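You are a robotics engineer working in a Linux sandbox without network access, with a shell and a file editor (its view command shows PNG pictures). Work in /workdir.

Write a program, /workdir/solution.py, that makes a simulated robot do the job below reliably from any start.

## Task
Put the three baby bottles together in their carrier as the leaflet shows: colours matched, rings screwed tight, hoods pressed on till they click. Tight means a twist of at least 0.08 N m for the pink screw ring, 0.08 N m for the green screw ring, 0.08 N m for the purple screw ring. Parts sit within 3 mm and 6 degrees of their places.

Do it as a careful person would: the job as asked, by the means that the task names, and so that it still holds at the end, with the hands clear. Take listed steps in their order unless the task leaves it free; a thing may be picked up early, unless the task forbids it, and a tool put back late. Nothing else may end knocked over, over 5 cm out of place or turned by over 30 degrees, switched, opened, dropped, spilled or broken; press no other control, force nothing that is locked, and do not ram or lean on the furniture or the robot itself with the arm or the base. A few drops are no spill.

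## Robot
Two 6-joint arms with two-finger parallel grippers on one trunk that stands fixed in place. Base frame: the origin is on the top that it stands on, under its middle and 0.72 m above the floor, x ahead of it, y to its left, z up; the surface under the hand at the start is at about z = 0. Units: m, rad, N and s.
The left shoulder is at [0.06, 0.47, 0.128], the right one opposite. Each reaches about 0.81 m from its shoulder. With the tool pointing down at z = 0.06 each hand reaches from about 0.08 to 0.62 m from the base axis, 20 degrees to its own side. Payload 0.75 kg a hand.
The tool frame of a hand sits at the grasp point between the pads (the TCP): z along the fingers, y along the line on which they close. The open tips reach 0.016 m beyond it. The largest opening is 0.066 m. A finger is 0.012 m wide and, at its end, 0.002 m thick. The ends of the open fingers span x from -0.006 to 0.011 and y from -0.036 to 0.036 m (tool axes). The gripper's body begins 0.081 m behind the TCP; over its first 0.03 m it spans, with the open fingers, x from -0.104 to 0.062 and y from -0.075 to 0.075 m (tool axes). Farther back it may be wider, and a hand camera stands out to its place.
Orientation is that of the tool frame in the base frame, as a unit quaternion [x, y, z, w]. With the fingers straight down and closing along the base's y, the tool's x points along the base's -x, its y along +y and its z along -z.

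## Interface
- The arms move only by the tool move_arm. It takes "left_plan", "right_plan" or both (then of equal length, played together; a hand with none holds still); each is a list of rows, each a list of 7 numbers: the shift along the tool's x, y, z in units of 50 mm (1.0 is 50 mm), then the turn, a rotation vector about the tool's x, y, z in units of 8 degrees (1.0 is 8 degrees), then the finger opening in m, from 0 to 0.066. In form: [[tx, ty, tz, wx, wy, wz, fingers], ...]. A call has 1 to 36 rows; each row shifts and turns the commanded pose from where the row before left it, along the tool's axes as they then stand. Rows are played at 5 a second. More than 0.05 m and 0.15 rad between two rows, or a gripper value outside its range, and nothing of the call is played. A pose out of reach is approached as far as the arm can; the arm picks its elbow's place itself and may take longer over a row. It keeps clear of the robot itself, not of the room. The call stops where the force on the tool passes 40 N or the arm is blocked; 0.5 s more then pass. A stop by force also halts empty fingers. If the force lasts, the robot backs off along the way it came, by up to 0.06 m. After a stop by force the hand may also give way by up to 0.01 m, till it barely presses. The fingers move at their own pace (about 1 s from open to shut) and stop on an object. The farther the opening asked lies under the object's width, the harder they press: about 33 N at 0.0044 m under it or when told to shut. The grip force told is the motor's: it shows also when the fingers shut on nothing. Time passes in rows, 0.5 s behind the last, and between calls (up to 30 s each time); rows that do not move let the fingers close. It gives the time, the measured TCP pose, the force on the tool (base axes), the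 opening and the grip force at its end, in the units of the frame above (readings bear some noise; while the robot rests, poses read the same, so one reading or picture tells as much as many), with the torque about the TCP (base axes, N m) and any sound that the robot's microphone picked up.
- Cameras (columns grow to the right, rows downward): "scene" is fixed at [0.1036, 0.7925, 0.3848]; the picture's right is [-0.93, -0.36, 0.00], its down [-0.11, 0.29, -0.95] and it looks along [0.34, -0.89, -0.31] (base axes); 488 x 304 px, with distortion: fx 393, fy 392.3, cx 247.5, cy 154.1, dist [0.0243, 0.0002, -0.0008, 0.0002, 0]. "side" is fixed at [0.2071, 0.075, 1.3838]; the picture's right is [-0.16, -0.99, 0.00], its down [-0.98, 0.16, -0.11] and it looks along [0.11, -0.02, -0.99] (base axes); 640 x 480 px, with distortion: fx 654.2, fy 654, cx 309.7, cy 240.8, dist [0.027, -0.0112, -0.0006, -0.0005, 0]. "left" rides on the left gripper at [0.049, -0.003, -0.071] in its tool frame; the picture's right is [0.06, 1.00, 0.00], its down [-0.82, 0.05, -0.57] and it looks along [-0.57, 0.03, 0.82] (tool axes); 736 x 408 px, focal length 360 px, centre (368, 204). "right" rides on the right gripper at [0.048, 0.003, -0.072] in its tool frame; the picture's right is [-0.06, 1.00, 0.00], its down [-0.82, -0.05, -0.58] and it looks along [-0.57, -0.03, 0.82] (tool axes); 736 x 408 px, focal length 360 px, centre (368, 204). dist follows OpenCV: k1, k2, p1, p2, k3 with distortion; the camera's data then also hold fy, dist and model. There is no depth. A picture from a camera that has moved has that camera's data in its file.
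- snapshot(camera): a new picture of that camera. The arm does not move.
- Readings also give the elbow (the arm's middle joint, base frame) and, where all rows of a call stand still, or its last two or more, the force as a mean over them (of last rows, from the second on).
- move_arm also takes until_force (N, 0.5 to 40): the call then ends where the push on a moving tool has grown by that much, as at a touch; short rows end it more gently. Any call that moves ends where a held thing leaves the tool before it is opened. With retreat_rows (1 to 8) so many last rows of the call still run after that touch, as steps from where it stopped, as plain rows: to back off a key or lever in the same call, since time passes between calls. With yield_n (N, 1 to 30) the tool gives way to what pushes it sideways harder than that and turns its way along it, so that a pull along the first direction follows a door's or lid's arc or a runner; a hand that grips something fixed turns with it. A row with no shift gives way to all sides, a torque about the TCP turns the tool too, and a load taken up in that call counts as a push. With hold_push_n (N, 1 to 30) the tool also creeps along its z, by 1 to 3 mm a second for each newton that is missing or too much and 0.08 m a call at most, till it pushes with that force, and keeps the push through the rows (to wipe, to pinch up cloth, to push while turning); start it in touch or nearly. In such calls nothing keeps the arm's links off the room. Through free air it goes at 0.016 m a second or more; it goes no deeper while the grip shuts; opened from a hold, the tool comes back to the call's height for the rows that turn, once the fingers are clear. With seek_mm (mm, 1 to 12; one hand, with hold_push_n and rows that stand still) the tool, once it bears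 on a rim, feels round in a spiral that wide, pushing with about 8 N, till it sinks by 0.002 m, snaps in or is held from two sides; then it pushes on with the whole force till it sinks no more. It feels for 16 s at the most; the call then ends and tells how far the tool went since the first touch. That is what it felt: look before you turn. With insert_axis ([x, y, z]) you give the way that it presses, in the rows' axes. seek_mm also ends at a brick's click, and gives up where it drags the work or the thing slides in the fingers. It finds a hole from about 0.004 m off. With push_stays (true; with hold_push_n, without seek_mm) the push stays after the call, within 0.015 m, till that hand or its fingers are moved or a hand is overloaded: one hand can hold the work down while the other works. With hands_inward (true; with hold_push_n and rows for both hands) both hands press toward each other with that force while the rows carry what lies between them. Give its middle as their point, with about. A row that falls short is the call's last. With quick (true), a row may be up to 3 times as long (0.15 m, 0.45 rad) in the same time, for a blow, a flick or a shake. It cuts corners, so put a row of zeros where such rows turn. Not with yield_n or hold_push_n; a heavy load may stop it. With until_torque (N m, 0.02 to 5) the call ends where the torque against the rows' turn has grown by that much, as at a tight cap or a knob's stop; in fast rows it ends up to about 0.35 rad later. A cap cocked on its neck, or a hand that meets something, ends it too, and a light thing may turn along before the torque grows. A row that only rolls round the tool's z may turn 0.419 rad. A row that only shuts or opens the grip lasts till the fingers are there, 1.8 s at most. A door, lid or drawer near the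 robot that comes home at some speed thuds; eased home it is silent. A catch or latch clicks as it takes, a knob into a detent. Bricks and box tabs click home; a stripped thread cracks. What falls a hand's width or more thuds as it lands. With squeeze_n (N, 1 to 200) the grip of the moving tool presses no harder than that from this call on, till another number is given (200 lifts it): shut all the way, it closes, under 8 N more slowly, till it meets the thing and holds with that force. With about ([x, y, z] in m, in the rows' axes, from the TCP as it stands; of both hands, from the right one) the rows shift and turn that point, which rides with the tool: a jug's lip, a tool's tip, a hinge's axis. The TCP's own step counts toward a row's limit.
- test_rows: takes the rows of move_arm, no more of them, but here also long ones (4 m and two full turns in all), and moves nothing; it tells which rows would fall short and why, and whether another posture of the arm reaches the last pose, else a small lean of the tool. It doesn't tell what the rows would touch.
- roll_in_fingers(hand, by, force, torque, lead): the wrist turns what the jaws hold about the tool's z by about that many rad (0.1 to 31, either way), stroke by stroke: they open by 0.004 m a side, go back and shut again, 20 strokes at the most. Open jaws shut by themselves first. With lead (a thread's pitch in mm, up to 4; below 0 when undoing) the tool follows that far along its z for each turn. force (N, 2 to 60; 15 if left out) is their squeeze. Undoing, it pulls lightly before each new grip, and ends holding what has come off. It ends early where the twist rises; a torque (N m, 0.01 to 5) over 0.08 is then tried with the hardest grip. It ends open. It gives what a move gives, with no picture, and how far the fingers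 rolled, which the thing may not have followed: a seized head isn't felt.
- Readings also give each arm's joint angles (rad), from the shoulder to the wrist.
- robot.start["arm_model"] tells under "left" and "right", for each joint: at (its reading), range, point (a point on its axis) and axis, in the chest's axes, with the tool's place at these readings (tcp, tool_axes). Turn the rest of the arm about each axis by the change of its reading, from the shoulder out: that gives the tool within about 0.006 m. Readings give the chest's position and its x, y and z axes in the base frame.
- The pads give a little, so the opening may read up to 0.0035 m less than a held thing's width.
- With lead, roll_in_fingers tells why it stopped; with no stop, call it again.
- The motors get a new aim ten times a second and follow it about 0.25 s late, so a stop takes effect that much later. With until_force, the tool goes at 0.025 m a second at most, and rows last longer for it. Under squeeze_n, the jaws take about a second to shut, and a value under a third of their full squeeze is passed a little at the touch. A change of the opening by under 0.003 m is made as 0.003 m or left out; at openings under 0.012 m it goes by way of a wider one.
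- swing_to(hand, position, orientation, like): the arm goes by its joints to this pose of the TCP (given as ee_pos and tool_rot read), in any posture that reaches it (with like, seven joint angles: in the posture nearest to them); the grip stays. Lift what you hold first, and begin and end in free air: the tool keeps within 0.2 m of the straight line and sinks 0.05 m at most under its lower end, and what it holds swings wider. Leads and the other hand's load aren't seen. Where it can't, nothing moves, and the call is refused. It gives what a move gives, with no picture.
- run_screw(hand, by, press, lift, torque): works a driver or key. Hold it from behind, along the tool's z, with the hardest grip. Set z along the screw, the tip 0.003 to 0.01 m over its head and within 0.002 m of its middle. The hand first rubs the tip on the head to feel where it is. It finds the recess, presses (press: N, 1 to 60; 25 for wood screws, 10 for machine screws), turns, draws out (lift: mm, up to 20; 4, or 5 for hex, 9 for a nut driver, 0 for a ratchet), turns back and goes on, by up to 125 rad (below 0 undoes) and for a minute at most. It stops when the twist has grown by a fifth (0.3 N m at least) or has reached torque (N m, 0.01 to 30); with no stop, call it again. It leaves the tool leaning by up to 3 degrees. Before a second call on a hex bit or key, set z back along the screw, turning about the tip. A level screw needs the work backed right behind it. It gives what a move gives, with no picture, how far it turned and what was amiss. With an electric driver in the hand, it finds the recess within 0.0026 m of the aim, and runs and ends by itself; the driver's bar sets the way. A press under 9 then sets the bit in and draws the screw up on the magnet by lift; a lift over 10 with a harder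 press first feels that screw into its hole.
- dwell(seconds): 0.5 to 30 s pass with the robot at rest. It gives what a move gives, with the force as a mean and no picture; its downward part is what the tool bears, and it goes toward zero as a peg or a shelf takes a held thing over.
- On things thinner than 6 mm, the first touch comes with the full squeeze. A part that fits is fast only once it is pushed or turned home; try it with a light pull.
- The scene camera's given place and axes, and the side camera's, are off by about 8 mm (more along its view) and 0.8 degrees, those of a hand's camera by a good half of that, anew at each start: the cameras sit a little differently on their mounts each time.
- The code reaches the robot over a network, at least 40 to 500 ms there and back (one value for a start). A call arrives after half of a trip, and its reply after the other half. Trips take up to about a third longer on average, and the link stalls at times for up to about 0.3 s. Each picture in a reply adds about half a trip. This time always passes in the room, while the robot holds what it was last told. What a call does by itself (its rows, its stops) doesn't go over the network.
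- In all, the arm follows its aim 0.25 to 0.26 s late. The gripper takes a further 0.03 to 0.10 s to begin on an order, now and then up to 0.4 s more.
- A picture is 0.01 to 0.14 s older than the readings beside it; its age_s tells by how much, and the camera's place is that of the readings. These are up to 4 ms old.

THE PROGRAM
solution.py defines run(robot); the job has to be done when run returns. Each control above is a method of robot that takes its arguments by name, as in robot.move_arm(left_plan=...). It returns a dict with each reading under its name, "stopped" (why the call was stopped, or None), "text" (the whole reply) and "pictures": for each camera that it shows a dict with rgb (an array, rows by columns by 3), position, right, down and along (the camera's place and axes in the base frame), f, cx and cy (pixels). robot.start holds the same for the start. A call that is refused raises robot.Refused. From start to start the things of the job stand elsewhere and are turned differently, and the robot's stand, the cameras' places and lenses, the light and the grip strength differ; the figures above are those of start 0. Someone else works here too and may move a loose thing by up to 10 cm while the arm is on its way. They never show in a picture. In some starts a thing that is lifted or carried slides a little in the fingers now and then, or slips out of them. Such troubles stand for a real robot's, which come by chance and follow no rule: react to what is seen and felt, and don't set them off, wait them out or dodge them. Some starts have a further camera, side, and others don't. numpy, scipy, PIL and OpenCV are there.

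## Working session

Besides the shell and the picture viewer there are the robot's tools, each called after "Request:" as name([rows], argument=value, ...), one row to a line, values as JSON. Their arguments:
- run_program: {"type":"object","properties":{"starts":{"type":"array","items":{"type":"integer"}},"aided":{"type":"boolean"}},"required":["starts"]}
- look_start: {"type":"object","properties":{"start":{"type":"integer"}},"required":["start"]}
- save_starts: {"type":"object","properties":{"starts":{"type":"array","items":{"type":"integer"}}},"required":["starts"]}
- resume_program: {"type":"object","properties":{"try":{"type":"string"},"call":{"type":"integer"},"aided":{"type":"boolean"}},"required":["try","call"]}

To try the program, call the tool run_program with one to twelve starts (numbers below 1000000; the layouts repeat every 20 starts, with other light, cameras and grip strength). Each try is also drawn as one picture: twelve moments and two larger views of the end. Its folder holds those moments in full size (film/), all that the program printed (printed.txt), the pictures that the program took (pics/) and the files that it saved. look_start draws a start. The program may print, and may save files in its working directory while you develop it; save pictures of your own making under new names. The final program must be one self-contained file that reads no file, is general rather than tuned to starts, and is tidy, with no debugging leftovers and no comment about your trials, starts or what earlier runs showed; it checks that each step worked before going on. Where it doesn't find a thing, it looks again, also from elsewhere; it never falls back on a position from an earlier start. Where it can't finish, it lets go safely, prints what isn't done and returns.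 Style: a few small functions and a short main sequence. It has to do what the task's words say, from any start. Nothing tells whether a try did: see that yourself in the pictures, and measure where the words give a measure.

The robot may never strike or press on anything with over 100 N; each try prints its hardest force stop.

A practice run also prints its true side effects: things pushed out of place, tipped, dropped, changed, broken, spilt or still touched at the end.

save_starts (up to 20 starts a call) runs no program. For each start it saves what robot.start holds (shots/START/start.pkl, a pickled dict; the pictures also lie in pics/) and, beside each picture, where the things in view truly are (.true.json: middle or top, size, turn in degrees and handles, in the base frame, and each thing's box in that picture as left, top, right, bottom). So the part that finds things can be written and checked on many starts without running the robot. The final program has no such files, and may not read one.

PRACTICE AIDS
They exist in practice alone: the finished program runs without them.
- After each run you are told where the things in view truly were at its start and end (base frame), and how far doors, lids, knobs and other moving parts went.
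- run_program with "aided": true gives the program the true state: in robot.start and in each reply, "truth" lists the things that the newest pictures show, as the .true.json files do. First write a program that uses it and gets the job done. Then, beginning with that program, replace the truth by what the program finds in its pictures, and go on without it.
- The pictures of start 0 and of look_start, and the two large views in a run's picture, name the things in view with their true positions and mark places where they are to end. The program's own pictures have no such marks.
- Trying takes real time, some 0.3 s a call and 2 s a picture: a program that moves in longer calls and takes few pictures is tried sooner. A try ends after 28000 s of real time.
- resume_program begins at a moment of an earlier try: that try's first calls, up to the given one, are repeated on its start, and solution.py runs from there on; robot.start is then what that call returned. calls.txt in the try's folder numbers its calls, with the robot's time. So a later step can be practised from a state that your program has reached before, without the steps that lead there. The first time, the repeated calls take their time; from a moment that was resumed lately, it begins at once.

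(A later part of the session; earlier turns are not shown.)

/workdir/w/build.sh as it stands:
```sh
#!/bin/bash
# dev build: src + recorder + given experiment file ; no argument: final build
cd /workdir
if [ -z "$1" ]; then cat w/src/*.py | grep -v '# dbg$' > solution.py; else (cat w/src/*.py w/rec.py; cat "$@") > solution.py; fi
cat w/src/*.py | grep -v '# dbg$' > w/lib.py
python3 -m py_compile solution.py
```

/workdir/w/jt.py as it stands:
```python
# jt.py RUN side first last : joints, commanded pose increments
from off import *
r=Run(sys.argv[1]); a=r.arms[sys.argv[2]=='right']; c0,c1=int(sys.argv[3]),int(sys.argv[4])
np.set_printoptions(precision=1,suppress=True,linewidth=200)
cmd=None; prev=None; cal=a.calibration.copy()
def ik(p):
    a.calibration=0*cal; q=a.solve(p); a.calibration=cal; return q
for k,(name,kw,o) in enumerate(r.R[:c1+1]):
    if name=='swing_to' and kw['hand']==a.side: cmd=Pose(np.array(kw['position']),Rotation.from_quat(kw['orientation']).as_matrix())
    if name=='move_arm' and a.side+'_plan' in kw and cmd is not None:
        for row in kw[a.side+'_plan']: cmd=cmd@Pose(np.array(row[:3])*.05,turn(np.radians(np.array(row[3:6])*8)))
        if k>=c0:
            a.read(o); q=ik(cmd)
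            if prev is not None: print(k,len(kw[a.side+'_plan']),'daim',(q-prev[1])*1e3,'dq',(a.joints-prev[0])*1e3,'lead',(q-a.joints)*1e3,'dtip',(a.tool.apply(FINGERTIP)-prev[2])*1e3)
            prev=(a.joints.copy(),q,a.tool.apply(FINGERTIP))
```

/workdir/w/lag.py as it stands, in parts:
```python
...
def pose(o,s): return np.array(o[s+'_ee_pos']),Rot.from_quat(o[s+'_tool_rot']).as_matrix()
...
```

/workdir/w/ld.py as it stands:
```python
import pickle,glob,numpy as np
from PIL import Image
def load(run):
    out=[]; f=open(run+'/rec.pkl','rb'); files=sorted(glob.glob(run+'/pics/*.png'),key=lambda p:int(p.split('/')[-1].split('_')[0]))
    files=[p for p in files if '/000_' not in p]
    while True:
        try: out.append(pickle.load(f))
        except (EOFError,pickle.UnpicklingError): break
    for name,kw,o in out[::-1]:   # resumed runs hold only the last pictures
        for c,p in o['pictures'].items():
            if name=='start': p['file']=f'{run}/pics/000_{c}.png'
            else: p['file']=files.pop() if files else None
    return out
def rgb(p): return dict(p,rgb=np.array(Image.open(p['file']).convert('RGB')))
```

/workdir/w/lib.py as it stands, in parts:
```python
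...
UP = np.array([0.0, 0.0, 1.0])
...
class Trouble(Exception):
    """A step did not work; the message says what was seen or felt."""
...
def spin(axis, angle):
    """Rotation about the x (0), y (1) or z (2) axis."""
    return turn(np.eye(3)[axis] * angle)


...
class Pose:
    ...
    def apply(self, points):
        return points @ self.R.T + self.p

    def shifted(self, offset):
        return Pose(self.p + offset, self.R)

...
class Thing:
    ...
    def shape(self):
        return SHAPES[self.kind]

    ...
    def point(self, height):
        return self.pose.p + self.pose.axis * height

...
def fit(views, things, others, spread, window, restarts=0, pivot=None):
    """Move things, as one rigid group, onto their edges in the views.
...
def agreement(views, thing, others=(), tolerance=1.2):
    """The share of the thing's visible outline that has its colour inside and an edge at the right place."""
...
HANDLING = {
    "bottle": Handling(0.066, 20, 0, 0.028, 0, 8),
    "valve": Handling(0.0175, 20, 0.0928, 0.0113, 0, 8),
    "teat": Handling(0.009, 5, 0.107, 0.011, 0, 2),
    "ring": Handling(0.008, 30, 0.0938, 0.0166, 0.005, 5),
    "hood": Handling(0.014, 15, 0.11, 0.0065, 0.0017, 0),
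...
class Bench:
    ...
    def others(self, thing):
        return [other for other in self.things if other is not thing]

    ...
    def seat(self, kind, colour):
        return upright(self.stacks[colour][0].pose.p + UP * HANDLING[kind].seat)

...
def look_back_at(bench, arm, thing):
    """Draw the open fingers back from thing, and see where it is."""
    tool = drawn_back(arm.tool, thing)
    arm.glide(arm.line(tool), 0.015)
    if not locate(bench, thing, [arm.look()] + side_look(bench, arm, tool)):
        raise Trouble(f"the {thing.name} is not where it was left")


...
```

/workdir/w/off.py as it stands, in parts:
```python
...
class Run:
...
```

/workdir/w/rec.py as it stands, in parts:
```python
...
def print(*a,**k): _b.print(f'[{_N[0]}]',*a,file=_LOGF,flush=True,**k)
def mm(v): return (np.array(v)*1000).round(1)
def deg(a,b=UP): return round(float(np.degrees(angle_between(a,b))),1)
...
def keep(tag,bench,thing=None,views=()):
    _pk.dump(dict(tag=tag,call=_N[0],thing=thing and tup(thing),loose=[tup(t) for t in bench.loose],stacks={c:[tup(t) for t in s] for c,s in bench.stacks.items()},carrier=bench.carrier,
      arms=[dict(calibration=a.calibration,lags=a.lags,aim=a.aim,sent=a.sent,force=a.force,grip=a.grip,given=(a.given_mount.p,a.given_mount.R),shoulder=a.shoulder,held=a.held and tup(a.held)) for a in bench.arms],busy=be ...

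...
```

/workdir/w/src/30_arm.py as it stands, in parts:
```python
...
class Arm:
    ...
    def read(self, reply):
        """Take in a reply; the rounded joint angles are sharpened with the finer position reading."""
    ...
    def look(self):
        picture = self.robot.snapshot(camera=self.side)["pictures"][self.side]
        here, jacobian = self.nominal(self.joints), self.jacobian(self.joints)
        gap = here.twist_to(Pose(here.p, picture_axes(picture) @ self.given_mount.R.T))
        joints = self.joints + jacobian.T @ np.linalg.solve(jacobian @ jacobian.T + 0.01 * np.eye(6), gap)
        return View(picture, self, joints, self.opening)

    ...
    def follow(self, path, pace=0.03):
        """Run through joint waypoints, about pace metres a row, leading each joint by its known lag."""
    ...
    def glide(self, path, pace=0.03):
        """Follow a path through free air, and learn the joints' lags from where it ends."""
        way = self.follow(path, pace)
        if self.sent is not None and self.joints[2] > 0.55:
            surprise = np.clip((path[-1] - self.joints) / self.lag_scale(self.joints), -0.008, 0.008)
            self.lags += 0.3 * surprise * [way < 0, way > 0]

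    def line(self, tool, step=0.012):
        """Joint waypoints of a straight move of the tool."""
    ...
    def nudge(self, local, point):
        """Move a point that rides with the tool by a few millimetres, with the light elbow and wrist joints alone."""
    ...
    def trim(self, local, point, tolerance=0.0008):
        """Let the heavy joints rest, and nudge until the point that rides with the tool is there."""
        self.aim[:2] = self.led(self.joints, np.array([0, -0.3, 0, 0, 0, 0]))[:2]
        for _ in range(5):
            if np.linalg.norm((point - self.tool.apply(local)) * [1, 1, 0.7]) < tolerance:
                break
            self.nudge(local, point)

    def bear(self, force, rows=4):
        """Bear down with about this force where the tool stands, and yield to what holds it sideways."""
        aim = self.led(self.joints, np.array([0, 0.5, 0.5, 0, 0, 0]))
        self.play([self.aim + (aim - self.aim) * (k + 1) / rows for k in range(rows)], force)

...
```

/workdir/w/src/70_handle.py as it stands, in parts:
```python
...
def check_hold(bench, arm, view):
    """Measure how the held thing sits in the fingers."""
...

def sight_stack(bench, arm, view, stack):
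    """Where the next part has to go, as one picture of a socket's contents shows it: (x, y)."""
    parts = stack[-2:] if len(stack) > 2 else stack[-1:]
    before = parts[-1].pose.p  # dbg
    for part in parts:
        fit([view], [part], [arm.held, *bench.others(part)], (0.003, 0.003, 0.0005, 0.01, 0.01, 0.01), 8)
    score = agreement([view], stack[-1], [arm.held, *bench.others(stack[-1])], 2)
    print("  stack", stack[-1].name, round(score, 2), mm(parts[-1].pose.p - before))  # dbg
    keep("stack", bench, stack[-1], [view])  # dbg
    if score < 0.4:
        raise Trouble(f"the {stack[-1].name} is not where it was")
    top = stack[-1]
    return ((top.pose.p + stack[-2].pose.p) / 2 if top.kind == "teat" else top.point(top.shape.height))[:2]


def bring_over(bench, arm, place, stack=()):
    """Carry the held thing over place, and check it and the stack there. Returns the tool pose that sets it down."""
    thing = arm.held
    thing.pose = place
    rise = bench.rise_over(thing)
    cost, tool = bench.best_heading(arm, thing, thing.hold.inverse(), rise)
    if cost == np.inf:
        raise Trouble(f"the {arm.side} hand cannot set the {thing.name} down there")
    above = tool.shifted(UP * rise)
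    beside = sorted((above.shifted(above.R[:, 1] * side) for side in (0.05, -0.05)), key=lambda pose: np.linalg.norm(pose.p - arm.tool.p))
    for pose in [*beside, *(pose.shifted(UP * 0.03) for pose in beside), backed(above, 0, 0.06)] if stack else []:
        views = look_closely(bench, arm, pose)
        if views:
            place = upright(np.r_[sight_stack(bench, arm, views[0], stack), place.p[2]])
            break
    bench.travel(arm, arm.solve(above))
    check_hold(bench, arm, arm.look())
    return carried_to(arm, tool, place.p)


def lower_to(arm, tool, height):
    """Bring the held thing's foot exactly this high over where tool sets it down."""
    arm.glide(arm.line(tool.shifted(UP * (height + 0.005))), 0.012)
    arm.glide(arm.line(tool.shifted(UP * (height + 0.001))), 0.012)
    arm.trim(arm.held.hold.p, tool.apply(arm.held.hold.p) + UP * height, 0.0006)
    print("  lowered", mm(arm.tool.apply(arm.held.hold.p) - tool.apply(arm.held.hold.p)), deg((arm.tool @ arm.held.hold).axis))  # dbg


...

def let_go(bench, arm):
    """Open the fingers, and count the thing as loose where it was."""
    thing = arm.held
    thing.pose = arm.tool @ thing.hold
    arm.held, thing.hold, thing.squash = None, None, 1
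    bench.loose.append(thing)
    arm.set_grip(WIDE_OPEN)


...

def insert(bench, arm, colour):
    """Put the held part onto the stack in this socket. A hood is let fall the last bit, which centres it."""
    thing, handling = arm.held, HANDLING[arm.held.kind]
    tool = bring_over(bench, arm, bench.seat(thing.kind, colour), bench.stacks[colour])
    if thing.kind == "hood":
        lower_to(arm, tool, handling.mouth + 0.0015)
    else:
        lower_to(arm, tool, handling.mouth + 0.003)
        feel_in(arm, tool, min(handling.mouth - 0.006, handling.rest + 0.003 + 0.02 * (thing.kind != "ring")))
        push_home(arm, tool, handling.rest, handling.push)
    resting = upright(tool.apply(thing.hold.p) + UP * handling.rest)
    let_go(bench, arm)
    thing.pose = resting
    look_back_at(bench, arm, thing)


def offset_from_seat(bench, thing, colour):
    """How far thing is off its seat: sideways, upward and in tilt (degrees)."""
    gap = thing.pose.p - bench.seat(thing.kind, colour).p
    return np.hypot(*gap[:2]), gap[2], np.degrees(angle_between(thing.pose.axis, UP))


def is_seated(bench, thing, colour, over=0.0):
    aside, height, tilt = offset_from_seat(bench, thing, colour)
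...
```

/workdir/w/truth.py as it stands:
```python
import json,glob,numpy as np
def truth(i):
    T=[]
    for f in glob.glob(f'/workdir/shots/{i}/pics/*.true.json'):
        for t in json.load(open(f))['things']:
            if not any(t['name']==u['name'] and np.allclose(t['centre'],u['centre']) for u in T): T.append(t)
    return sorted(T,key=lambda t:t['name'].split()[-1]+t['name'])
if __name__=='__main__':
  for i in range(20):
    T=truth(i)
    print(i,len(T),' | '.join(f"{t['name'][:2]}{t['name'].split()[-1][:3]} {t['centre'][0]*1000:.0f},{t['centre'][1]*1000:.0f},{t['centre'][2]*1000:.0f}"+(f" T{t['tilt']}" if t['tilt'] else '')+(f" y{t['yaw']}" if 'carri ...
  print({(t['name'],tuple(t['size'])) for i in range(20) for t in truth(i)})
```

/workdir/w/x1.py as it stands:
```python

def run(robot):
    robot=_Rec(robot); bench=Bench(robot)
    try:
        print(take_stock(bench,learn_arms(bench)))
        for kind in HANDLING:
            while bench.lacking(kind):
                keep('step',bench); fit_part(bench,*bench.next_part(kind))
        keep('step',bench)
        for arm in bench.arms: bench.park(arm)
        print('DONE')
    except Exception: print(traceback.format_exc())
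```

Request:
run_program(starts=[0,1])

```text
start 0: the program ran to its end; ended at 151 s after 99 calls; force stops 0; side effects: fb bottle green is still touched; picture: runs/021_start0/film.png
truly, at the start (base frame, m): pink baby bottle middle [0.378, 0.329, 0.06], turned 96.0 degrees; air valve middle [0.29, 0.102, 0.021], turned -95.0 degrees; rubber teat middle [0.188, -0.073, 0.025], turned 162.0 degrees; green baby bottle middle [0.508, 0.31, 0.06], turned -66.0 degrees; air valve middle [0.134, 0.166, 0.013], turned -31.0 degrees; rubber teat middle [0.175, 0.008, 0.021], turned -76.0 degrees; purple baby bottle middle [0.381, 0.196, 0.06], turned 102.0 degrees; air valve middle [0.22, 0.273, 0.021], turned -133.0 degrees; rubber teat middle [0.221, 0.103, 0.029], turned 169.0 degrees; pink screw ring middle [0.5, -0.215, 0.02], turned -94.0 degrees; pink bottle hood middle [0.479, -0.33, 0.031], turned -77.0 degrees; green screw ring middle [0.4, -0.215, 0.02], turned -92.0 degrees; green bottle hood middle [0.389, -0.331, 0.031], turned -48.0 degrees; purple screw ring middle [0.298, -0.266, 0.02], turned -25.0 degrees; purple bottle hood middle [0.189, -0.183, 0.028], turned -33.0 degrees; bottle carrier middle [0.385, -0.01, 0.026], turned -90.0 degrees
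truly, at the end (base frame, m): pink baby bottle middle [0.385, 0.078, 0.068], turned 66.0 degrees; air valve middle [0.29, 0.102, 0.021], turned -95.0 degrees; rubber teat middle [0.188, -0.073, 0.025], turned 162.0 degrees; green baby bottle middle [0.426, 0.014, 0.106], turned -111.0 degrees; air valve middle [0.134, 0.166, 0.013], turned -31.0 degrees; rubber teat middle [0.175, 0.008, 0.021], turned -76.0 degrees; purple baby bottle middle [0.381, 0.196, 0.06], turned 102.0 degrees; air valve middle [0.22, 0.273, 0.021], turned -133.0 degrees; rubber teat middle [0.221, 0.103, 0.029], turned 169.0 degrees; pink screw ring middle [0.5, -0.215, 0.02], turned -94.0 degrees; pink bottle hood middle [0.479, -0.33, 0.031], turned -77.0 degrees; green screw ring middle [0.4, -0.215, 0.02], turned -92.0 degrees; green bottle hood middle [0.389, -0.331, 0.031], turned -48.0 degrees; purple screw ring middle [0.298, -0.266, 0.02], turned -25.0 degrees; purple bottle hood middle [0.189, -0.183, 0.028], turned -33.0 degrees; bottle carrier middle [0.385, -0.01, 0.026], turned -90.0 degrees

start 1: the program ran to its end; ended at 302 s after 208 calls; force stops 0; side effects: fb bottle purple is still touched; picture: runs/021_start1/film.png
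truly, at the start (base frame, m): pink baby bottle middle [0.419, 0.314, 0.06], turned 18.0 degrees; air valve middle [0.211, 0.217, 0.021], turned -112.0 degrees; rubber teat middle [0.207, -0.044, 0.029], turned -92.0 degrees; green baby bottle middle [0.506, 0.243, 0.06], turned -103.0 degrees; air valve middle [0.249, 0.053, 0.021], turned -74.0 degrees; rubber teat middle [0.158, 0.131, 0.021], turned -23.0 degrees; purple baby bottle middle [0.333, 0.202, 0.06], turned 41.0 degrees; air valve middle [0.295, -0.087, 0.021], turned 43.0 degrees; rubber teat middle [0.218, -0.119, 0.029], turned -154.0 degrees; pink screw ring middle [0.479, -0.234, 0.02], turned -171.0 degrees; pink bottle hood middle [0.528, -0.335, 0.031], turned 30.0 degrees; green screw ring middle [0.4, -0.215, 0.02], turned -92.0 degrees; green bottle hood middle [0.4, -0.305, 0.031], turned -84.0 degrees; purple screw ring middle [0.196, -0.289, 0.017], turned -169.0 degrees; purple bottle hood middle [0.286, -0.284, 0.031], turned 83.0 degrees; bottle carrier middle [0.385, -0.01, 0.026], turned -90.0 degrees
truly, at the end (base frame, m): pink baby bottle middle [0.384, 0.079, 0.068], turned -7.0 degrees; air valve middle [0.211, 0.217, 0.021], turned -112.0 degrees; rubber teat middle [0.207, -0.044, 0.029], turned -92.0 degrees; green baby bottle middle [0.385, -0.009, 0.068], turned -133.0 degrees; air valve middle [0.249, 0.053, 0.021], turned -74.0 degrees; rubber teat middle [0.158, 0.131, 0.021], turned -23.0 degrees; purple baby bottle middle [0.385, -0.095, 0.101], turned 25.0 degrees; air valve middle [0.295, -0.087, 0.021], turned 43.0 degrees; rubber teat middle [0.218, -0.119, 0.029], turned -154.0 degrees; pink screw ring middle [0.479, -0.234, 0.02], turned -171.0 degrees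; pink bottle hood middle [0.528, -0.335, 0.031], turned 30.0 degrees; green screw ring middle [0.4, -0.215, 0.02], turned -92.0 degrees; green bottle hood middle [0.4, -0.305, 0.031], turned -84.0 degrees; purple screw ring middle [0.196, -0.289, 0.017], turned -169.0 degrees; purple bottle hood middle [0.286, -0.284, 0.031], turned 83.0 degrees; bottle carrier middle [0.385, -0.01, 0.026], turned -90.0 degrees
```

```bash
cd /workdir; tail -n +18 runs/021_start0/log.txt | cut -c1-220; tail -n +18 runs/021_start1/log.txt | cut -c1-220
```

```text
[58]   SEAT pink bottle pink [251.4  -8.3] 0.4
[58] CARRY pink bottle to pink left 0 0.0 direct
[61]   locate pink bottle 0.87 [381.1 326.9   8.4] moved [ 0.1 -0.2  0.7] 0.5
[63]   locate pink bottle 0.9 [381.3 326.6   8.6] moved [ 0.1 -0.2  0.1] 0.3
[65]   at grip [ 0.4 -0.5  0.2] 0.1
[66]   gripped 50.4 18.0
[68]   hold pink bottle 0.8 50.4 [-1.6  0.  -0.3] 0.3
[70]   stack pink socket 0.64 [ 0.1 -0.1  0. ]
[72]   hold pink bottle 0.92 50.4 [ 0.4  0.3 -0. ] 0.3
[74]   lowered [ 0.4  0.  30.6] 0.1
[75]     peck 0 [-0.1  0.6 27. ]
[76]     peck 0 [-0.2  1.  22.8]
[77]     peck 0 [ 0.1  0.4 20.9]
[79]     push 8.0 [-0.2 -0.2 -0.2] [-6.1, 8.5, 6.8]
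[85]   locate pink bottle 0.95 [386.4  75.2  16.1] moved [-0.3 -0.5  0.1] 0.3
[85]   SEAT pink bottle pink [0.6 0.1] 0.3
[85]   SEAT green bottle green [343.2  -8.7] 0.1
[85] CARRY green bottle to green left 12 0.5 direct
[87]   locate green bottle 0.85 [510.9 307.    7.3] moved [-0.4 -0.3 -0. ] 0.5
[89]   locate green bottle 0.81 [510.8 307.    7.4] moved [-0.1  0.1  0.2] 0.4
[94]   at grip [-0.3 -0.1 -0.5] 0.2
[95]   gripped 50.5 17.6
[97]   hold green bottle 0.61 50.5 [-0.4  0.5 -0. ] 0.3
[99]   stack green socket 0.29 [ 0.2  0.1 -0. ]
[99] Traceback (most recent call last):
  File "solution.py", line 1489, in run
    keep('step',bench); fit_part(bench,*bench.next_part(kind))
                        ~~~~~~~~^^^^^^^^^^^^^^^^^^^^^^^^^^^^^^
  File "solution.py", line 1425, in fit_part
    insert(bench, arm, colour)
    ~~~~~~^^^^^^^^^^^^^^^^^^^^
  File "solution.py", line 1289, in insert
    tool = bring_over(bench, arm, bench.seat(thing.kind, colour), bench.stacks[colour])
  File "solution.py", line 1223, in bring_over
    place = upright(np.r_[sight_stack(bench, arm, views[0], stack), place.p[2]])
                          ~~~~~~~~~~~^^^^^^^^^^^^^^^^^^^^^^^^^^^^^
  File "solution.py", line 1205, in sight_stack
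    raise Trouble(f"the {stack[-1].name} is not where it was")
<run_path>.Trouble: the green socket is not where it was

[58]   SEAT pink bottle pink [238.7  -9.3] 0.2
[58] CARRY pink bottle to pink left 0 0.0 direct
[61]   locate pink bottle 0.92 [416.3 316.6   8. ] moved [-0.3 -0.4  1.3] 0.4
[63]   locate pink bottle 0.9 [416.3 316.7   8.1] moved [-0.   0.1  0.1] 0.3
[68]   at grip [-0.5  0.1 -0.7] 0.3
[69]   gripped 51.0 18.3
[71]   hold pink bottle 0.75 51.0 [-1.1 -0.2 -0.5] 0.1
[73]   stack pink socket 0.69 [ 0.  -0.3  0. ]
[75]   hold pink bottle 0.92 50.7 [0.  0.2 0.3] 0.2
[80]   lowered [ 0.  -0.  30.4] 0.1
[81]     peck 0 [-0.8  1.  25.1]
[82]     peck 0 [-0.3  0.5 22. ]
[83]     peck 0 [-0.3  0.6 19.2]
[85]     push 8.0 [-0.4  0.2  0.1] [4.3, -5.3, 12.2]
[91]   locate pink bottle 0.95 [382.4  80.6  16.2] moved [-0.6  0.3  0.2] 0.3
[91]   SEAT pink bottle pink [0.6 0.2] 0.3
[91]   SEAT green bottle green [280.8  -9.3] 0.2
[91] CARRY green bottle to green left 12 0.5 direct
[93]   locate green bottle 0.92 [503.5 245.8   7. ] moved [-0.4 -0.4  0.3] 0.5
[95]   locate green bottle 0.95 [503.4 245.8   7.2] moved [-0.1  0.   0.2] 0.5
[98]   at grip [ 0.5 -0.4 -0.5] 0.5
[99]   gripped 49.6 17.2
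[101]   hold green bottle 0.88 49.6 [ 0.8  1.3 -0.3] 0.7
[103]   stack green socket 0.55 [ 0.2  0.1 -0. ]
[105]   hold green bottle 0.84 49.6 [-0.3  0.2  0.1] 0.2
[112]   lowered [-0.6  0.2 31.8] 0.2
[113]     peck 0 [-0.4 -0.1 30.2]
[114]     peck 0 [-0.5  0.3 29.1]
[115]     peck 0 [-0.6  0.5 26.7]
[116]     peck 0 [-0.5  0.4 22.3]
[117]     peck 0 [-0.5  0.  17.8]
[119]     push 8.0 [ 1.1 -0.4  0.3] [6.2, -7.3, 11.5]
[125]   locate green bottle 0.94 [383.3  -6.9  16.3] moved [-0.1  0.3  0.3] 0.4
[125]   SEAT green bottle green [0.3 0.3] 0.4
[125]   SEAT purple bottle purple [304.6  -8. ] 0.3
[125] CARRY purple bottle to purple left 0 2.6 [268.2 -20.    8. ]
[127]   locate purple bottle 0.94 [330.8 204.6   8.4] moved [-0.1 -0.1  0.4] 0.4
[129]   locate purple bottle 0.96 [330.6 204.5   8.6] moved [-0.1 -0.2  0.2] 0.3
[131]   at grip [-0.6  0.3 -0.3] 0.2
[132]   gripped 51.0 18.7
[134]   hold purple bottle 0.91 51.0 [-0.3 -0.3 -0.9] 0.3
[136]   hold purple bottle 0.81 51.0 [0. 0. 0.] 0.1
[141]   lowered [0.4 0.2 1.8] 0.2
[147]   locate purple bottle 0.94 [268.4 -20.6   8.9] moved [-0.6  0.9 -0.3] 0.4
[147]   SEAT purple bottle purple [137.1  -7.1] 0.4
[147] CARRY purple bottle to purple right 0 0.1 direct
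[150]   locate purple bottle 0.94 [268.4 -20.4   8.8] moved [-0.   0.2 -0.1] 0.2
[152]   locate purple bottle 0.9 [268.5 -20.4   8.7] moved [ 0.   0.  -0.1] 0.3
[155]   at grip [ 0.5 -0.4 -0. ] 0.1
[156]   gripped 51.0 18.2
[158]   hold purple bottle 0.79 51.0 [-1.8 -0.3  0.2] 0.4
[160]   stack purple socket 0.44 [ 0.1  0.  -0. ]
[162]   hold purple bottle 0.88 51.0 [-0. -0.  0.] 0.1
[169]   lowered [-0.6 -0.2 31. ] 0.2
[170]     peck 0 [ 0.3  0.8 29.8]
[171]     peck 0 [ 0.3  0.7 29.6]
[177]     peck 1 [ 0.1  0.1 34.1]
[181]     peck 2 [ 1.2  1.8 36.1]
[183]     peck 3 [ 1.8  0.7 36.6]
[184]     peck 3 [ 1.6  0.2 34.6]
[185]     peck 3 [ 1.5  0.2 32.5]
[186]     peck 3 [ 1.5  0.1 31.9]
[191]     peck 4 [-0.5  1.7 33.4]
[192]     peck 4 [-1.2  0.8 30.6]
[193]     peck 4 [-0.8  1.9 29.3]
[194]     peck 4 [ 0.4  1.4 28.2]
[195]     peck 4 [-0.1  2.1 27.3]
[199]     peck 5 [ 1.6  1.7 29.1]
[200]     peck 5 [ 1.9  2.  29. ]
[205]     peck 6 [ 0.5 -0.4 31.3]
[206]     peck 6 [ 0.7 -0.3 31.2]
[208]     peck 7 [ 0.8  3.7 33.8]
[208] Traceback (most recent call last):
  File "solution.py", line 1489, in run
    keep('step',bench); fit_part(bench,*bench.next_part(kind))
                        ~~~~~~~~^^^^^^^^^^^^^^^^^^^^^^^^^^^^^^
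  File "solution.py", line 1425, in fit_part
    insert(bench, arm, colour)
    ~~~~~~^^^^^^^^^^^^^^^^^^^^
  File "solution.py", line 1294, in insert
    feel_in(arm, tool, min(handling.mouth - 0.006, handling.rest + 0.003 + 0.02 * (thing.kind != "ring")))
    ~~~~~~~^^^^^^^^^^^^^^^^^^^^^^^^^^^^^^^^^^^^^^^^^^^^^^^^^^^^^^^^^^^^^^^^^^^^^^^^^^^^^^^^^^^^^^^^^^^^^^^
  File "solution.py", line 1254, in feel_in
    raise Trouble(f"the {arm.held.name} does not go in")
<run_path>.Trouble: the purple bottle does not go in
```

```bash
cd /workdir/w; python3 jt.py 021_start1 right 148 208 | cut -c1-230; python3 - <<'E'
from off import *
r=Run('021_start1')
for s in r.S[-3:]: print(s['call'],s['arms'][1]['lags']*1e3)
print(r.R[170][2]['right_joint angles'])
E
```

```text
151 3 daim [ -20.1  232.8 -264.6   -8.9   40.5  -18.8] dq [ -15.6  229.1 -250.6   -5.2   24.9  -16. ] lead [ -3.   -6.5 -23.2  -4.3   5.7  -0.6] dtip [ 31.2  49.4 -32.6]
153 5 daim [   4.2   27.2  125.2   -0.4 -148.6    7.6] dq [  -1.7   31.8   98.3    0.1 -134.7    0. ] lead [  3.  -11.1   3.7  -4.8  -8.2   7.1] dtip [  1.8   2.3 -45.1]
154 2 daim [  4.3  -5.5  12.5  -0.7 -15.1   0.5] dq [  2.5   0.3  19.5  -6.8 -20.8   0. ] lead [  4.7 -16.9  -3.2   1.3  -2.5   7.6] dtip [-0.3 -1.  -5.9]
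155 2 daim [-4.3 -3.4 -8.9  5.5  8.9 -0. ] dq [-0.5 -0.3  0.1  3.8  4.2  2. ] lead [  0.9 -20.  -12.2   3.    2.2   5.6] dtip [-0.9 -0.6  0.2]
156 3 daim [0. 0. 0. 0. 0. 0.] dq [ 0.2  0.1 -1.   3.1  5.8  0. ] lead [  0.7 -20.1 -11.2  -0.1  -3.6   5.6] dtip [-1.1 -0.6  0.3]
157 4 daim [ -0.1 -25.1 -65.2   0.3  86.3  -3. ] dq [ -0.1  -5.9 -64.7  -0.1  86.4   0. ] lead [  0.7 -39.2 -11.7   0.2  -3.7   2.5] dtip [-0.2 -0.8 22.1]
159 8 daim [-180.1  -49.4   24.5   -4.6   30.6 -180.1] dq [-179.3  -57.1   22.8   -4.7   20.8 -171. ] lead [ -0.1 -31.4 -10.1   0.3   6.1  -6.6] dtip [ 72.8 -51.9  21.1]
161 7 daim [ -99.7   44.6  -55.2    3.6   17.7 -102.2] dq [ -97.8   19.7  -48.2    3.    19.6 -110. ] lead [ -2.   -6.5 -17.1   0.8   4.2   1.2] dtip [ 42.  -23.    4.5]
163 2 daim [  3.3   2.5  20.5  -0.9 -19.6   9.1] dq [ -0.    6.2   3.8  -0.  -12.8   1. ] lead [  1.4 -10.2  -0.4  -0.1  -2.6   9.3] dtip [ 1.1  1.3 -4.2]
164 2 daim [ -0.   -9.2  11.8  -0.  -11.5   0.8] dq [-0.1  0.8 12.3 -1.  -8.1  4. ] lead [  1.4 -20.2  -1.    0.9  -6.    6.1] dtip [-0.7 -1.2 -4.1]
165 2 daim [-0.3 -2.1  2.4  1.5 -2.7 -0. ] dq [-0.3 -0.5  3.6 -0.1 -7.   0. ] lead [  1.4 -21.8  -2.3   2.5  -1.7   6.1] dtip [ 0.5  0.3 -0.8]
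166 2 daim [ 0.  -0.  -2.4  1.2  7.6 -0. ] dq [-0.1  0.1  4.4  5.  -0.5  0. ] lead [  1.5 -21.9  -9.1  -1.2   6.4   6.1] dtip [-1.4 -0.1 -1.3]
167 2 daim [ 0.  -0.  -9.9 -2.9 -0.1  0. ] dq [ 0.1 -0.3 -6.4 -1.9  8.7  0. ] lead [  1.4 -21.5 -12.6  -2.1  -2.3   6.1] dtip [ 0.1 -0.4  2.1]
168 2 daim [-0.   0.  13.8  0.4 -8.9 -0. ] dq [ 0.1  0.   3.1  0.  -7.9  0. ] lead [  1.3 -21.5  -1.9  -1.8  -3.2   6.1] dtip [ 0.6  0.7 -0.9]
169 2 daim [ 0.   0.  -4.8 -0.2  7.9  0. ] dq [-0.1  0.5 -0.2 -0.   4.6  0. ] lead [  1.4 -22.   -6.4  -1.9   0.1   6.1] dtip [-0.6 -0.8 -0.2]
170 2 daim [  0.   -0.   14.    0.1 -18.5  -0. ] dq [ -0.   -0.3   4.6  -0.  -10.3   0. ] lead [  1.5 -21.7   3.   -1.8  -8.1   6.1] dtip [ 0.7  0.8 -1.3]
171 2 daim [ 0.   0.   4.6  0.3 -5.1  0. ] dq [-0.1 -0.2  1.1 -0.1 -0.7  0. ] lead [  1.6 -21.4   6.5  -1.5 -12.6   6.1] dtip [-0.  -0.1 -0.2]
172 2 daim [ -0.5  -0.9 -32.4   1.1  32.2   0. ] dq [ 0.2  0.  -3.5  0.1 14.4  0. ] lead [  0.9 -22.3 -22.4  -0.5   5.3   6.1] dtip [-1.5 -1.6  1.1]
173 2 daim [-0.   0.   0.2 -1.1 -1.1 -0. ] dq [-0.  -0.  -1.3  0.   0.6  0. ] lead [  0.9 -22.3 -20.9  -1.6   3.5   6.1] dtip [0.1 0.1 0.4]
174 2 daim [ 0.  -0.   0.1  0.1 -1.5  0. ] dq [  0.1   0.4 -12.6   0.    5.3   0. ] lead [  0.8 -22.7  -8.3  -1.5  -3.3   6.1] dtip [1.3 1.5 3.6]
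175 2 daim [-0.   0.  12.5 -0.  -5.3 -0. ] dq [ 0.6 -0.3  2.3 -1.8 -1.6  0. ] lead [  0.3 -22.3   2.    0.2  -7.    6.1] dtip [-0.1 -0.2 -0.5]
176 2 daim [ 0.  -0.   0.5 -0.5 -0.5  0. ] dq [-0.2  0.4 -0.7 -0.1  1.1  0. ] lead [  0.5 -22.8   3.3  -0.1  -8.6   6.1] dtip [ 0.1 -0.1  0. ]
177 2 daim [ 0.   0.   4.3  0.7 -4.9  0. ] dq [0. 0. 0. 0. 0. 0.] lead [  0.5 -22.8   7.5   0.6 -13.5   6.1] dtip [0. 0. 0.]
178 2 daim [  0.6   0.4 -33.4   2.7  26.2   0. ] dq [ -0.1   0.  -21.5  -0.   20.5   0. ] lead [  1.2 -22.4  -4.4   3.3  -7.9   6.1] dtip [0.6 0.6 6.4]
179 2 daim [ 0.  -0.  13.1  0.3 -8.2  0. ] dq [  0.4   0.3   2.9   0.2 -10.3   0. ] lead [  0.8 -22.7   5.8   3.5  -5.8   6.1] dtip [ 0.8  1.3 -1.1]
180 2 daim [ 0.   0.  -0.6 -1.   4.1  0. ] dq [-0.2  0.3  8.1 -0.1 -3.1  0. ] lead [  1.  -23.   -2.9   2.5   1.4   6.1] dtip [-0.8 -1.  -2.6]
181 2 daim [  0.   -0.   10.3   0.3 -15.1   0. ] dq [ 0.3 -0.6  3.8  0.1 -6.9  0. ] lead [  0.7 -22.4   3.7   2.8  -6.7   6.1] dtip [ 0.3  0.5 -0.8]
182 2 daim [  0.4   0.  -29.6  -8.2  29.9   0. ] dq [-0.4  0.1 -9.3 -3.2 20.7  0. ] lead [  1.5 -22.4 -16.6  -2.3   2.4   6.1] dtip [-0.7 -2.3  2.8]
183 2 daim [  0.    0.   24.1   1.6 -20.4  -0. ] dq [ -0.2  -0.3   7.7  -0.1 -17.2   0. ] lead [  1.7 -22.1  -0.2  -0.6  -0.8   6.1] dtip [ 1.2  1.3 -2.2]
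184 2 daim [ 0.  -0.   7.6  0.7 -8.4 -0. ] dq [-0.2  0.   6.6 -0.1 -5.4  0. ] lead [  1.9 -22.2   0.8   0.2  -3.8   6.1] dtip [-0.2 -0.4 -2. ]
185 2 daim [ 0.   0.   6.6  0.5 -7.4  0. ] dq [ 0.1  0.2  6.7  0.  -7.4  0. ] lead [  1.8 -22.4   0.8   0.6  -3.9   6.1] dtip [-0.1 -0.  -2.1]
186 2 daim [ 0.  -0.   6.7 -0.4 -7.6  0. ] dq [-0.2 -0.5  2.9 -0.1 -2.9  0. ] lead [  2.  -21.9   4.6   0.3  -8.5   6.1] dtip [ 0.  -0.1 -0.6]
187 2 daim [ -0.9  -0.5 -30.8   9.4  29.4   0. ] dq [  0.6   0.4 -19.4   5.2  27.4   3. ] lead [  0.5 -22.7  -6.8   4.5  -6.6   3.1] dtip [-1.8  0.   5.6]
188 2 daim [ 0.  -0.  12.9 -1.5 -8.1  0. ] dq [  0.1   0.1   5.5   5.1 -13.6   0. ] lead [  0.4 -22.8   0.7  -2.1  -1.    3.1] dtip [ 0.2  2.  -1.7]
189 2 daim [-0.   0.  -0.2 -2.7  8.5 -0. ] dq [ 0.   0.   3.7 -7.   9.9  0. ] lead [  0.4 -22.9  -3.2   2.2  -2.3   3.1] dtip [-0.8 -3.3 -1.1]
190 2 daim [-0.   0.  -8.7  2.7 -8.4 -0. ] dq [-0.3 -1.1  0.1  5.9 -6.4  0. ] lead [  0.7 -21.8 -12.   -1.   -4.3   3.1] dtip [0.  1.8 0.5]
191 2 daim [  0.    0.   19.6  -2.4 -11.7   0. ] dq [ -0.3   0.6   5.1  -0.1 -11.4   0. ] lead [  1.  -22.4   2.5  -3.3  -4.6   3.1] dtip [ 0.9  0.8 -1.8]
192 2 daim [-0.  -0.   5.   1.  -5.8 -0. ] dq [ 0.  -0.1  9.5 -0.  -6.4  0. ] lead [  1.  -22.3  -2.   -2.3  -4.    3.1] dtip [-0.6 -0.7 -2.8]
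193 2 daim [ -0.    0.    9.6  -0.2 -10.8  -0. ] dq [ 0.6 -0.4  5.1  0.2 -9.8  0. ] lead [  0.4 -22.    2.5  -2.7  -5.    3.1] dtip [ 0.3  0.9 -1.3]
194 2 daim [ 0.  -0.   5.  -1.3 -5.6  0. ] dq [-0.1 -0.1  3.6 -4.1 -5.3  0. ] lead [  0.5 -21.9   3.9   0.1  -5.4   3.1] dtip [ 0.9 -0.4 -1.1]
195 2 daim [ 0.   0.   3.5  2.9 -4.   0. ] dq [-0.5  0.4  2.6  3.8 -3.7  0. ] lead [  1.1 -22.3   4.9  -0.8  -5.7   3.1] dtip [-0.3  0.5 -1. ]
196 2 daim [  0.1  -0.  -30.6  -6.8  21.4   0. ] dq [  0.7  -0.1 -10.9  -5.7  16.2   0. ] lead [  0.4 -22.2 -14.9  -1.9  -0.5   3.1] dtip [ 0.2 -1.1  3.3]
197 2 daim [ 0.   0.  10.2 -1.3 -8.6 -0. ] dq [-0.4 -0.2 -0.4 -1.2 -5.3  0. ] lead [  0.9 -22.   -4.3  -2.1  -3.8   3.1] dtip [1.2 0.6 0.2]
198 2 daim [-0.   0.   2.5  2.4  5.7  0. ] dq [ 0.2 -0.3 -0.6  1.   4.6  0. ] lead [  0.7 -21.7  -1.1  -0.7  -2.7   3.1] dtip [-0.8 -0.4  0.3]
199 2 daim [ -0.    0.    8.8  -1.5 -14.7  -0. ] dq [ -0.2   0.5   6.   -0.  -11.4   0. ] lead [  0.9 -22.2   1.7  -2.1  -5.9   3.1] dtip [ 0.7  0.7 -2. ]
200 2 daim [ 0.   0.   5.9  0.6 -6.8  0. ] dq [-0.   0.1  0.3 -0.  -1.8  0. ] lead [  0.9 -22.2   7.3  -1.5 -10.9   3.1] dtip [ 0.2  0.2 -0.1]
201 2 daim [  0.2  -0.1 -33.4  -0.7  40.4  -0. ] dq [  0.   -0.2 -13.7   0.   30.3   0. ] lead [  1.1 -22.2 -12.4  -2.2  -0.8   3.1] dtip [-2.  -2.4  4.2]
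202 2 daim [-0.   0.  14.  -0.6 -9.1  0. ] dq [-0.2  0.1 -1.  -5.1  0.1  0. ] lead [  1.2 -22.2   2.5   2.2 -10.1   3.1] dtip [ 1.  -0.6  0.3]
203 2 daim [-0.  -0.  -0.3  3.1  0.3 -0. ] dq [ 0.1  0.4 -0.2  0.  -5.4  0. ] lead [  1.2 -22.6   2.4   5.4  -4.5   3.1] dtip [ 0.8  0.9 -0.1]
204 2 daim [ 0.   0.  -0.7  0.   7.1 -0. ] dq [-0.3 -0.2  3.2  3.9  3.1  0. ] lead [  1.5 -22.4  -1.5   1.4  -0.5   3.1] dtip [-1.5 -0.7 -0.8]
205 2 daim [  0.   -0.    9.   -1.2 -16.4   0. ] dq [  0.1   0.1   3.9   0.  -10.    0. ] lead [  1.4 -22.5   3.7   0.3  -6.9   3.1] dtip [ 0.7  0.9 -1.2]
206 2 daim [ 0.   0.   3.8 -0.  -4.4  0. ] dq [-0.1 -0.2  0.7 -0.  -1.3  0. ] lead [  1.6 -22.3   6.8   0.3 -10.    3.1] dtip [ 0.1  0.  -0.1]
207 2 daim [ -0.4   0.  -32.9   9.3  23.5  -0. ] dq [  0.8   0.1 -11.5   7.3  13.3   0. ] lead [  0.3 -22.5 -14.5   2.3   0.2   3.1] dtip [-1.5  1.3  3.4]
208 2 daim [  0.    0.   22.1  -3.8 -18.2   0. ] dq [  0.1  -0.3   3.    0.  -14.7   0. ] lead [  0.2 -22.2   4.6  -1.5  -3.2   3.1] dtip [ 1.5  1.9 -0.8]
158 [[ -3.8995 -28.7434 -15.2032  -1.8207  -5.1494  -1.9908]
 [  4.7203  -9.1609  -2.0006   2.2083   1.7544   6.4021]]
160 [[ -2.7474 -29.7025 -15.2032  -1.1833  -5.1494  -3.3684]
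 [  4.7203  -9.1609  -4.4006   2.2083   3.0534   6.4021]]
162 [[ -2.5093 -29.7025 -15.7713  -1.1833  -5.1494  -2.    ]
 [  4.7203  -8.3779  -4.4006   1.7882   3.4109   6.4021]]
[0.876, 0.501, 0.0, 1.194, -0.042, 1.422, -0.204]
```

```bash
cd /workdir; ls shots/0 shots/0/pics | head -30; python3 - <<'E'
import json,glob
d=json.load(open(sorted(glob.glob('shots/0/pics/*side.true.json'))[0]))
T=d['things'] if isinstance(d,dict) else d
print(d.keys() if isinstance(d,dict) else '')
for t in T[-3:]: print(t)
E
```

```text
shots/0:
pics
start.pkl

shots/0/pics:
000_left.json
000_left.png
000_left.true.json
000_right.json
000_right.png
000_right.true.json
000_scene.json
000_scene.png
000_scene.true.json
000_side.json
000_side.png
000_side.true.json
dict_keys(['time_s', 'things'])
{'name': 'purple screw ring', 'centre': [0.298, -0.266, 0.02], 'size': [0.05, 0.049, 0.023], 'yaw': -25.0, 'tilt': 0, 'foot_top_z': [0.008, 0.031], 'box': [453, 230, 478, 250]}
{'name': 'purple bottle hood', 'centre': [0.189, -0.183, 0.028], 'size': [0.05, 0.049, 0.046], 'yaw': -33.0, 'tilt': 13, 'foot_top_z': [-0.002, 0.058], 'box': [422, 286, 449, 313]}
{'name': 'bottle carrier', 'centre': [0.385, -0.01, 0.026], 'size': [0.27, 0.09, 0.036], 'yaw': -90.0, 'tilt': 0, 'foot_top_z': [0.008, 0.044], 'box': [272, 195, 401, 251]}
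```

```bash
cd /workdir/w; python3 - <<'E'
f='src/70_handle.py'; s=open(f).read()
a=s.index('def sight_stack'); b=s.index('def bring_over')
s=s[:a]+'''def sight_stack(bench, arm, view, stack):
    """Where the next part has to go, as one picture of a socket's contents shows it: (x, y)."""
    top, before = stack[-1], stack[-1].pose.p
    for part in stack[1:][-2:]:
        fit([view], [part], [arm.held, *bench.others(part)], (0.003, 0.003, 0.0005, 0.01, 0.01, 0.01), 8)
    witnesses = [top] if top.kind != "socket" else [each[0] for each in bench.stacks.values()]
    score = max(agreement([view], part, [arm.held, *bench.others(part)], 2) for part in witnesses)
    print("  stack", top.name, round(score, 2), mm(top.pose.p - before))  # dbg
    keep("stack", bench, top, [view])  # dbg
    if score < 0.4:
        raise Trouble(f"the {top.name} is not where it was")
    return ((top.pose.p + stack[-2].pose.p) / 2 if top.kind == "teat" else top.point(top.shape.height))[:2]


'''+s[b:]
a=s.index('def lower_to'); b=s.index('def let_go')
s=s[:a]+'''def foot_gap(arm, tool):
    """Where the held thing's foot is, from where tool sets it down."""
    return arm.tool.apply(arm.held.hold.p) - tool.apply(arm.held.hold.p)


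def lower_to(arm, tool, height, tolerance=0.0008):
    """Bring the held thing's foot exactly this high over where tool sets it down."""
    arm.glide(arm.line(tool.shifted(UP * (height + 0.005))), 0.012)
    arm.glide(arm.line(tool.shifted(UP * (height + 0.001))), 0.012)
    arm.trim(arm.held.hold.p, tool.apply(arm.held.hold.p) + UP * height, tolerance)
    print("  lowered", mm(foot_gap(arm, tool)), deg((arm.tool @ arm.held.hold).axis))  # dbg


def slip_in(arm, tool, mouth):
    """Lower the held thing lightly past the edge that it may meet at this height; whether it passed."""
    for depth in (0.002, 0.005, 0.006, 0.007):
        arm.nudge(arm.held.hold.p, tool.apply(arm.held.hold.p) + UP * (mouth - depth))
        print("    peck", mm(foot_gap(arm, tool)))  # dbg
        if foot_gap(arm, tool)[2] < mouth - 0.004:
            return True
    return False


def push_home(arm, tool, rest, force):
    """Lower the held thing to where it rests and push, the harder the longer it stays high; whether it got there."""
    arm.follow(arm.line(tool.shifted(UP * rest), 0.004), 0.005)
    for extra in (0, 0, 0.5, 1, 2):
        arm.bear(force * (1 + extra))
        print("    push", arm.force, mm(foot_gap(arm, tool)), arm.reply[f"{arm.side}_contact_force"])  # dbg
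        if foot_gap(arm, tool)[2] < rest + 0.0015:
            break
    arm.bear(0)
    return foot_gap(arm, tool)[2] < rest + 0.003


'''+s[b:]
a=s.index('def insert'); b=s.index('def offset_from_seat')
s=s[:a]+'''def insert(bench, arm, colour):
    """Put the held part onto the stack in this socket. A hood is let fall the last bit, which centres it."""
    thing, handling = arm.held, HANDLING[arm.held.kind]
    for attempt in range(6):
        tool = bring_over(bench, arm, bench.seat(thing.kind, colour), bench.stacks[colour])
        above, tool = arm.tool, tool.shifted(spin(2, 2.4 * attempt)[0] * 0.0006 * np.sqrt(attempt))
        if thing.kind == "hood":
            lower_to(arm, tool, handling.mouth + 0.0015, 0.0005)
            break
        lower_to(arm, tool, handling.mouth + 0.003)
        if slip_in(arm, tool, handling.mouth) and push_home(arm, tool, handling.rest, handling.push):
            check_hold(bench, arm, arm.look())
            if thing.pose.p[2] < bench.seat(thing.kind, colour).p[2] + handling.rest + 0.004:
                break
        arm.glide(arm.line(above), 0.01)
    else:
        raise Trouble(f"the {thing.name} does not go in")
    let_go(bench, arm)
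    thing.pose = bench.seat(thing.kind, colour).shifted(UP * handling.rest)
    look_back_at(bench, arm, thing)


'''+s[b:]
open(f,'w').write(s)
f='src/30_arm.py'; s=open(f).read()
s=s.replace('''        for _ in range(5):
            if np.linalg.norm((point''','''        for _ in range(8):
            if np.linalg.norm((point''')
open(f,'w').write(s)
E
./build.sh w/x1.py
```

```text
(no output)
```

Request:
run_program(starts=[0,1])

```text
start 0: the program ran to its end; ended at 151 s after 99 calls; force stops 0; side effects: fb bottle green is still touched; picture: runs/022_start0/film.png
truly, at the start (base frame, m): pink baby bottle middle [0.378, 0.329, 0.06], turned 96.0 degrees; air valve middle [0.29, 0.102, 0.021], turned -95.0 degrees; rubber teat middle [0.188, -0.073, 0.025], turned 162.0 degrees; green baby bottle middle [0.508, 0.31, 0.06], turned -66.0 degrees; air valve middle [0.134, 0.166, 0.013], turned -31.0 degrees; rubber teat middle [0.175, 0.008, 0.021], turned -76.0 degrees; purple baby bottle middle [0.381, 0.196, 0.06], turned 102.0 degrees; air valve middle [0.22, 0.273, 0.021], turned -133.0 degrees; rubber teat middle [0.221, 0.103, 0.029], turned 169.0 degrees; pink screw ring middle [0.5, -0.215, 0.02], turned -94.0 degrees; pink bottle hood middle [0.479, -0.33, 0.031], turned -77.0 degrees; green screw ring middle [0.4, -0.215, 0.02], turned -92.0 degrees; green bottle hood middle [0.389, -0.331, 0.031], turned -48.0 degrees; purple screw ring middle [0.298, -0.266, 0.02], turned -25.0 degrees; purple bottle hood middle [0.189, -0.183, 0.028], turned -33.0 degrees; bottle carrier middle [0.385, -0.01, 0.026], turned -90.0 degrees
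truly, at the end (base frame, m): pink baby bottle middle [0.384, 0.078, 0.068], turned 66.0 degrees; air valve middle [0.29, 0.102, 0.021], turned -95.0 degrees; rubber teat middle [0.188, -0.073, 0.025], turned 162.0 degrees; green baby bottle middle [0.425, 0.013, 0.107], turned -111.0 degrees; air valve middle [0.134, 0.166, 0.013], turned -31.0 degrees; rubber teat middle [0.175, 0.008, 0.021], turned -76.0 degrees; purple baby bottle middle [0.381, 0.196, 0.06], turned 102.0 degrees; air valve middle [0.22, 0.273, 0.021], turned -133.0 degrees; rubber teat middle [0.221, 0.103, 0.029], turned 169.0 degrees; pink screw ring middle [0.5, -0.215, 0.02], turned -94.0 degrees; pink bottle hood middle [0.479, -0.33, 0.031], turned -77.0 degrees; green screw ring middle [0.4, -0.215, 0.02], turned -92.0 degrees; green bottle hood middle [0.389, -0.331, 0.031], turned -48.0 degrees; purple screw ring middle [0.298, -0.266, 0.02], turned -25.0 degrees; purple bottle hood middle [0.189, -0.183, 0.028], turned -33.0 degrees; bottle carrier middle [0.385, -0.01, 0.026], turned -90.0 degrees

start 1: the program ran to its end; ended at 163 s after 101 calls; force stops 0; side effects: fb bottle green is still touched; picture: runs/022_start1/film.png
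truly, at the start (base frame, m): pink baby bottle middle [0.419, 0.314, 0.06], turned 18.0 degrees; air valve middle [0.211, 0.217, 0.021], turned -112.0 degrees; rubber teat middle [0.207, -0.044, 0.029], turned -92.0 degrees; green baby bottle middle [0.506, 0.243, 0.06], turned -103.0 degrees; air valve middle [0.249, 0.053, 0.021], turned -74.0 degrees; rubber teat middle [0.158, 0.131, 0.021], turned -23.0 degrees; purple baby bottle middle [0.333, 0.202, 0.06], turned 41.0 degrees; air valve middle [0.295, -0.087, 0.021], turned 43.0 degrees; rubber teat middle [0.218, -0.119, 0.029], turned -154.0 degrees; pink screw ring middle [0.479, -0.234, 0.02], turned -171.0 degrees; pink bottle hood middle [0.528, -0.335, 0.031], turned 30.0 degrees; green screw ring middle [0.4, -0.215, 0.02], turned -92.0 degrees; green bottle hood middle [0.4, -0.305, 0.031], turned -84.0 degrees; purple screw ring middle [0.196, -0.289, 0.017], turned -169.0 degrees; purple bottle hood middle [0.286, -0.284, 0.031], turned 83.0 degrees; bottle carrier middle [0.385, -0.01, 0.026], turned -90.0 degrees
truly, at the end (base frame, m): pink baby bottle middle [0.385, 0.079, 0.068], turned -12.0 degrees; air valve middle [0.211, 0.217, 0.021], turned -112.0 degrees; rubber teat middle [0.207, -0.044, 0.029], turned -92.0 degrees; green baby bottle middle [0.426, 0.013, 0.106], turned -133.0 degrees; air valve middle [0.249, 0.053, 0.021], turned -74.0 degrees; rubber teat middle [0.158, 0.131, 0.021], turned -23.0 degrees; purple baby bottle middle [0.333, 0.202, 0.06], turned 41.0 degrees; air valve middle [0.295, -0.087, 0.021], turned 43.0 degrees; rubber teat middle [0.218, -0.119, 0.029], turned -154.0 degrees; pink screw ring middle [0.479, -0.234, 0.02], turned -171.0 degrees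; pink bottle hood middle [0.528, -0.335, 0.031], turned 30.0 degrees; green screw ring middle [0.4, -0.215, 0.02], turned -92.0 degrees; green bottle hood middle [0.4, -0.305, 0.031], turned -84.0 degrees; purple screw ring middle [0.196, -0.289, 0.017], turned -169.0 degrees; purple bottle hood middle [0.286, -0.284, 0.031], turned 83.0 degrees; bottle carrier middle [0.385, -0.01, 0.026], turned -90.0 degrees
```

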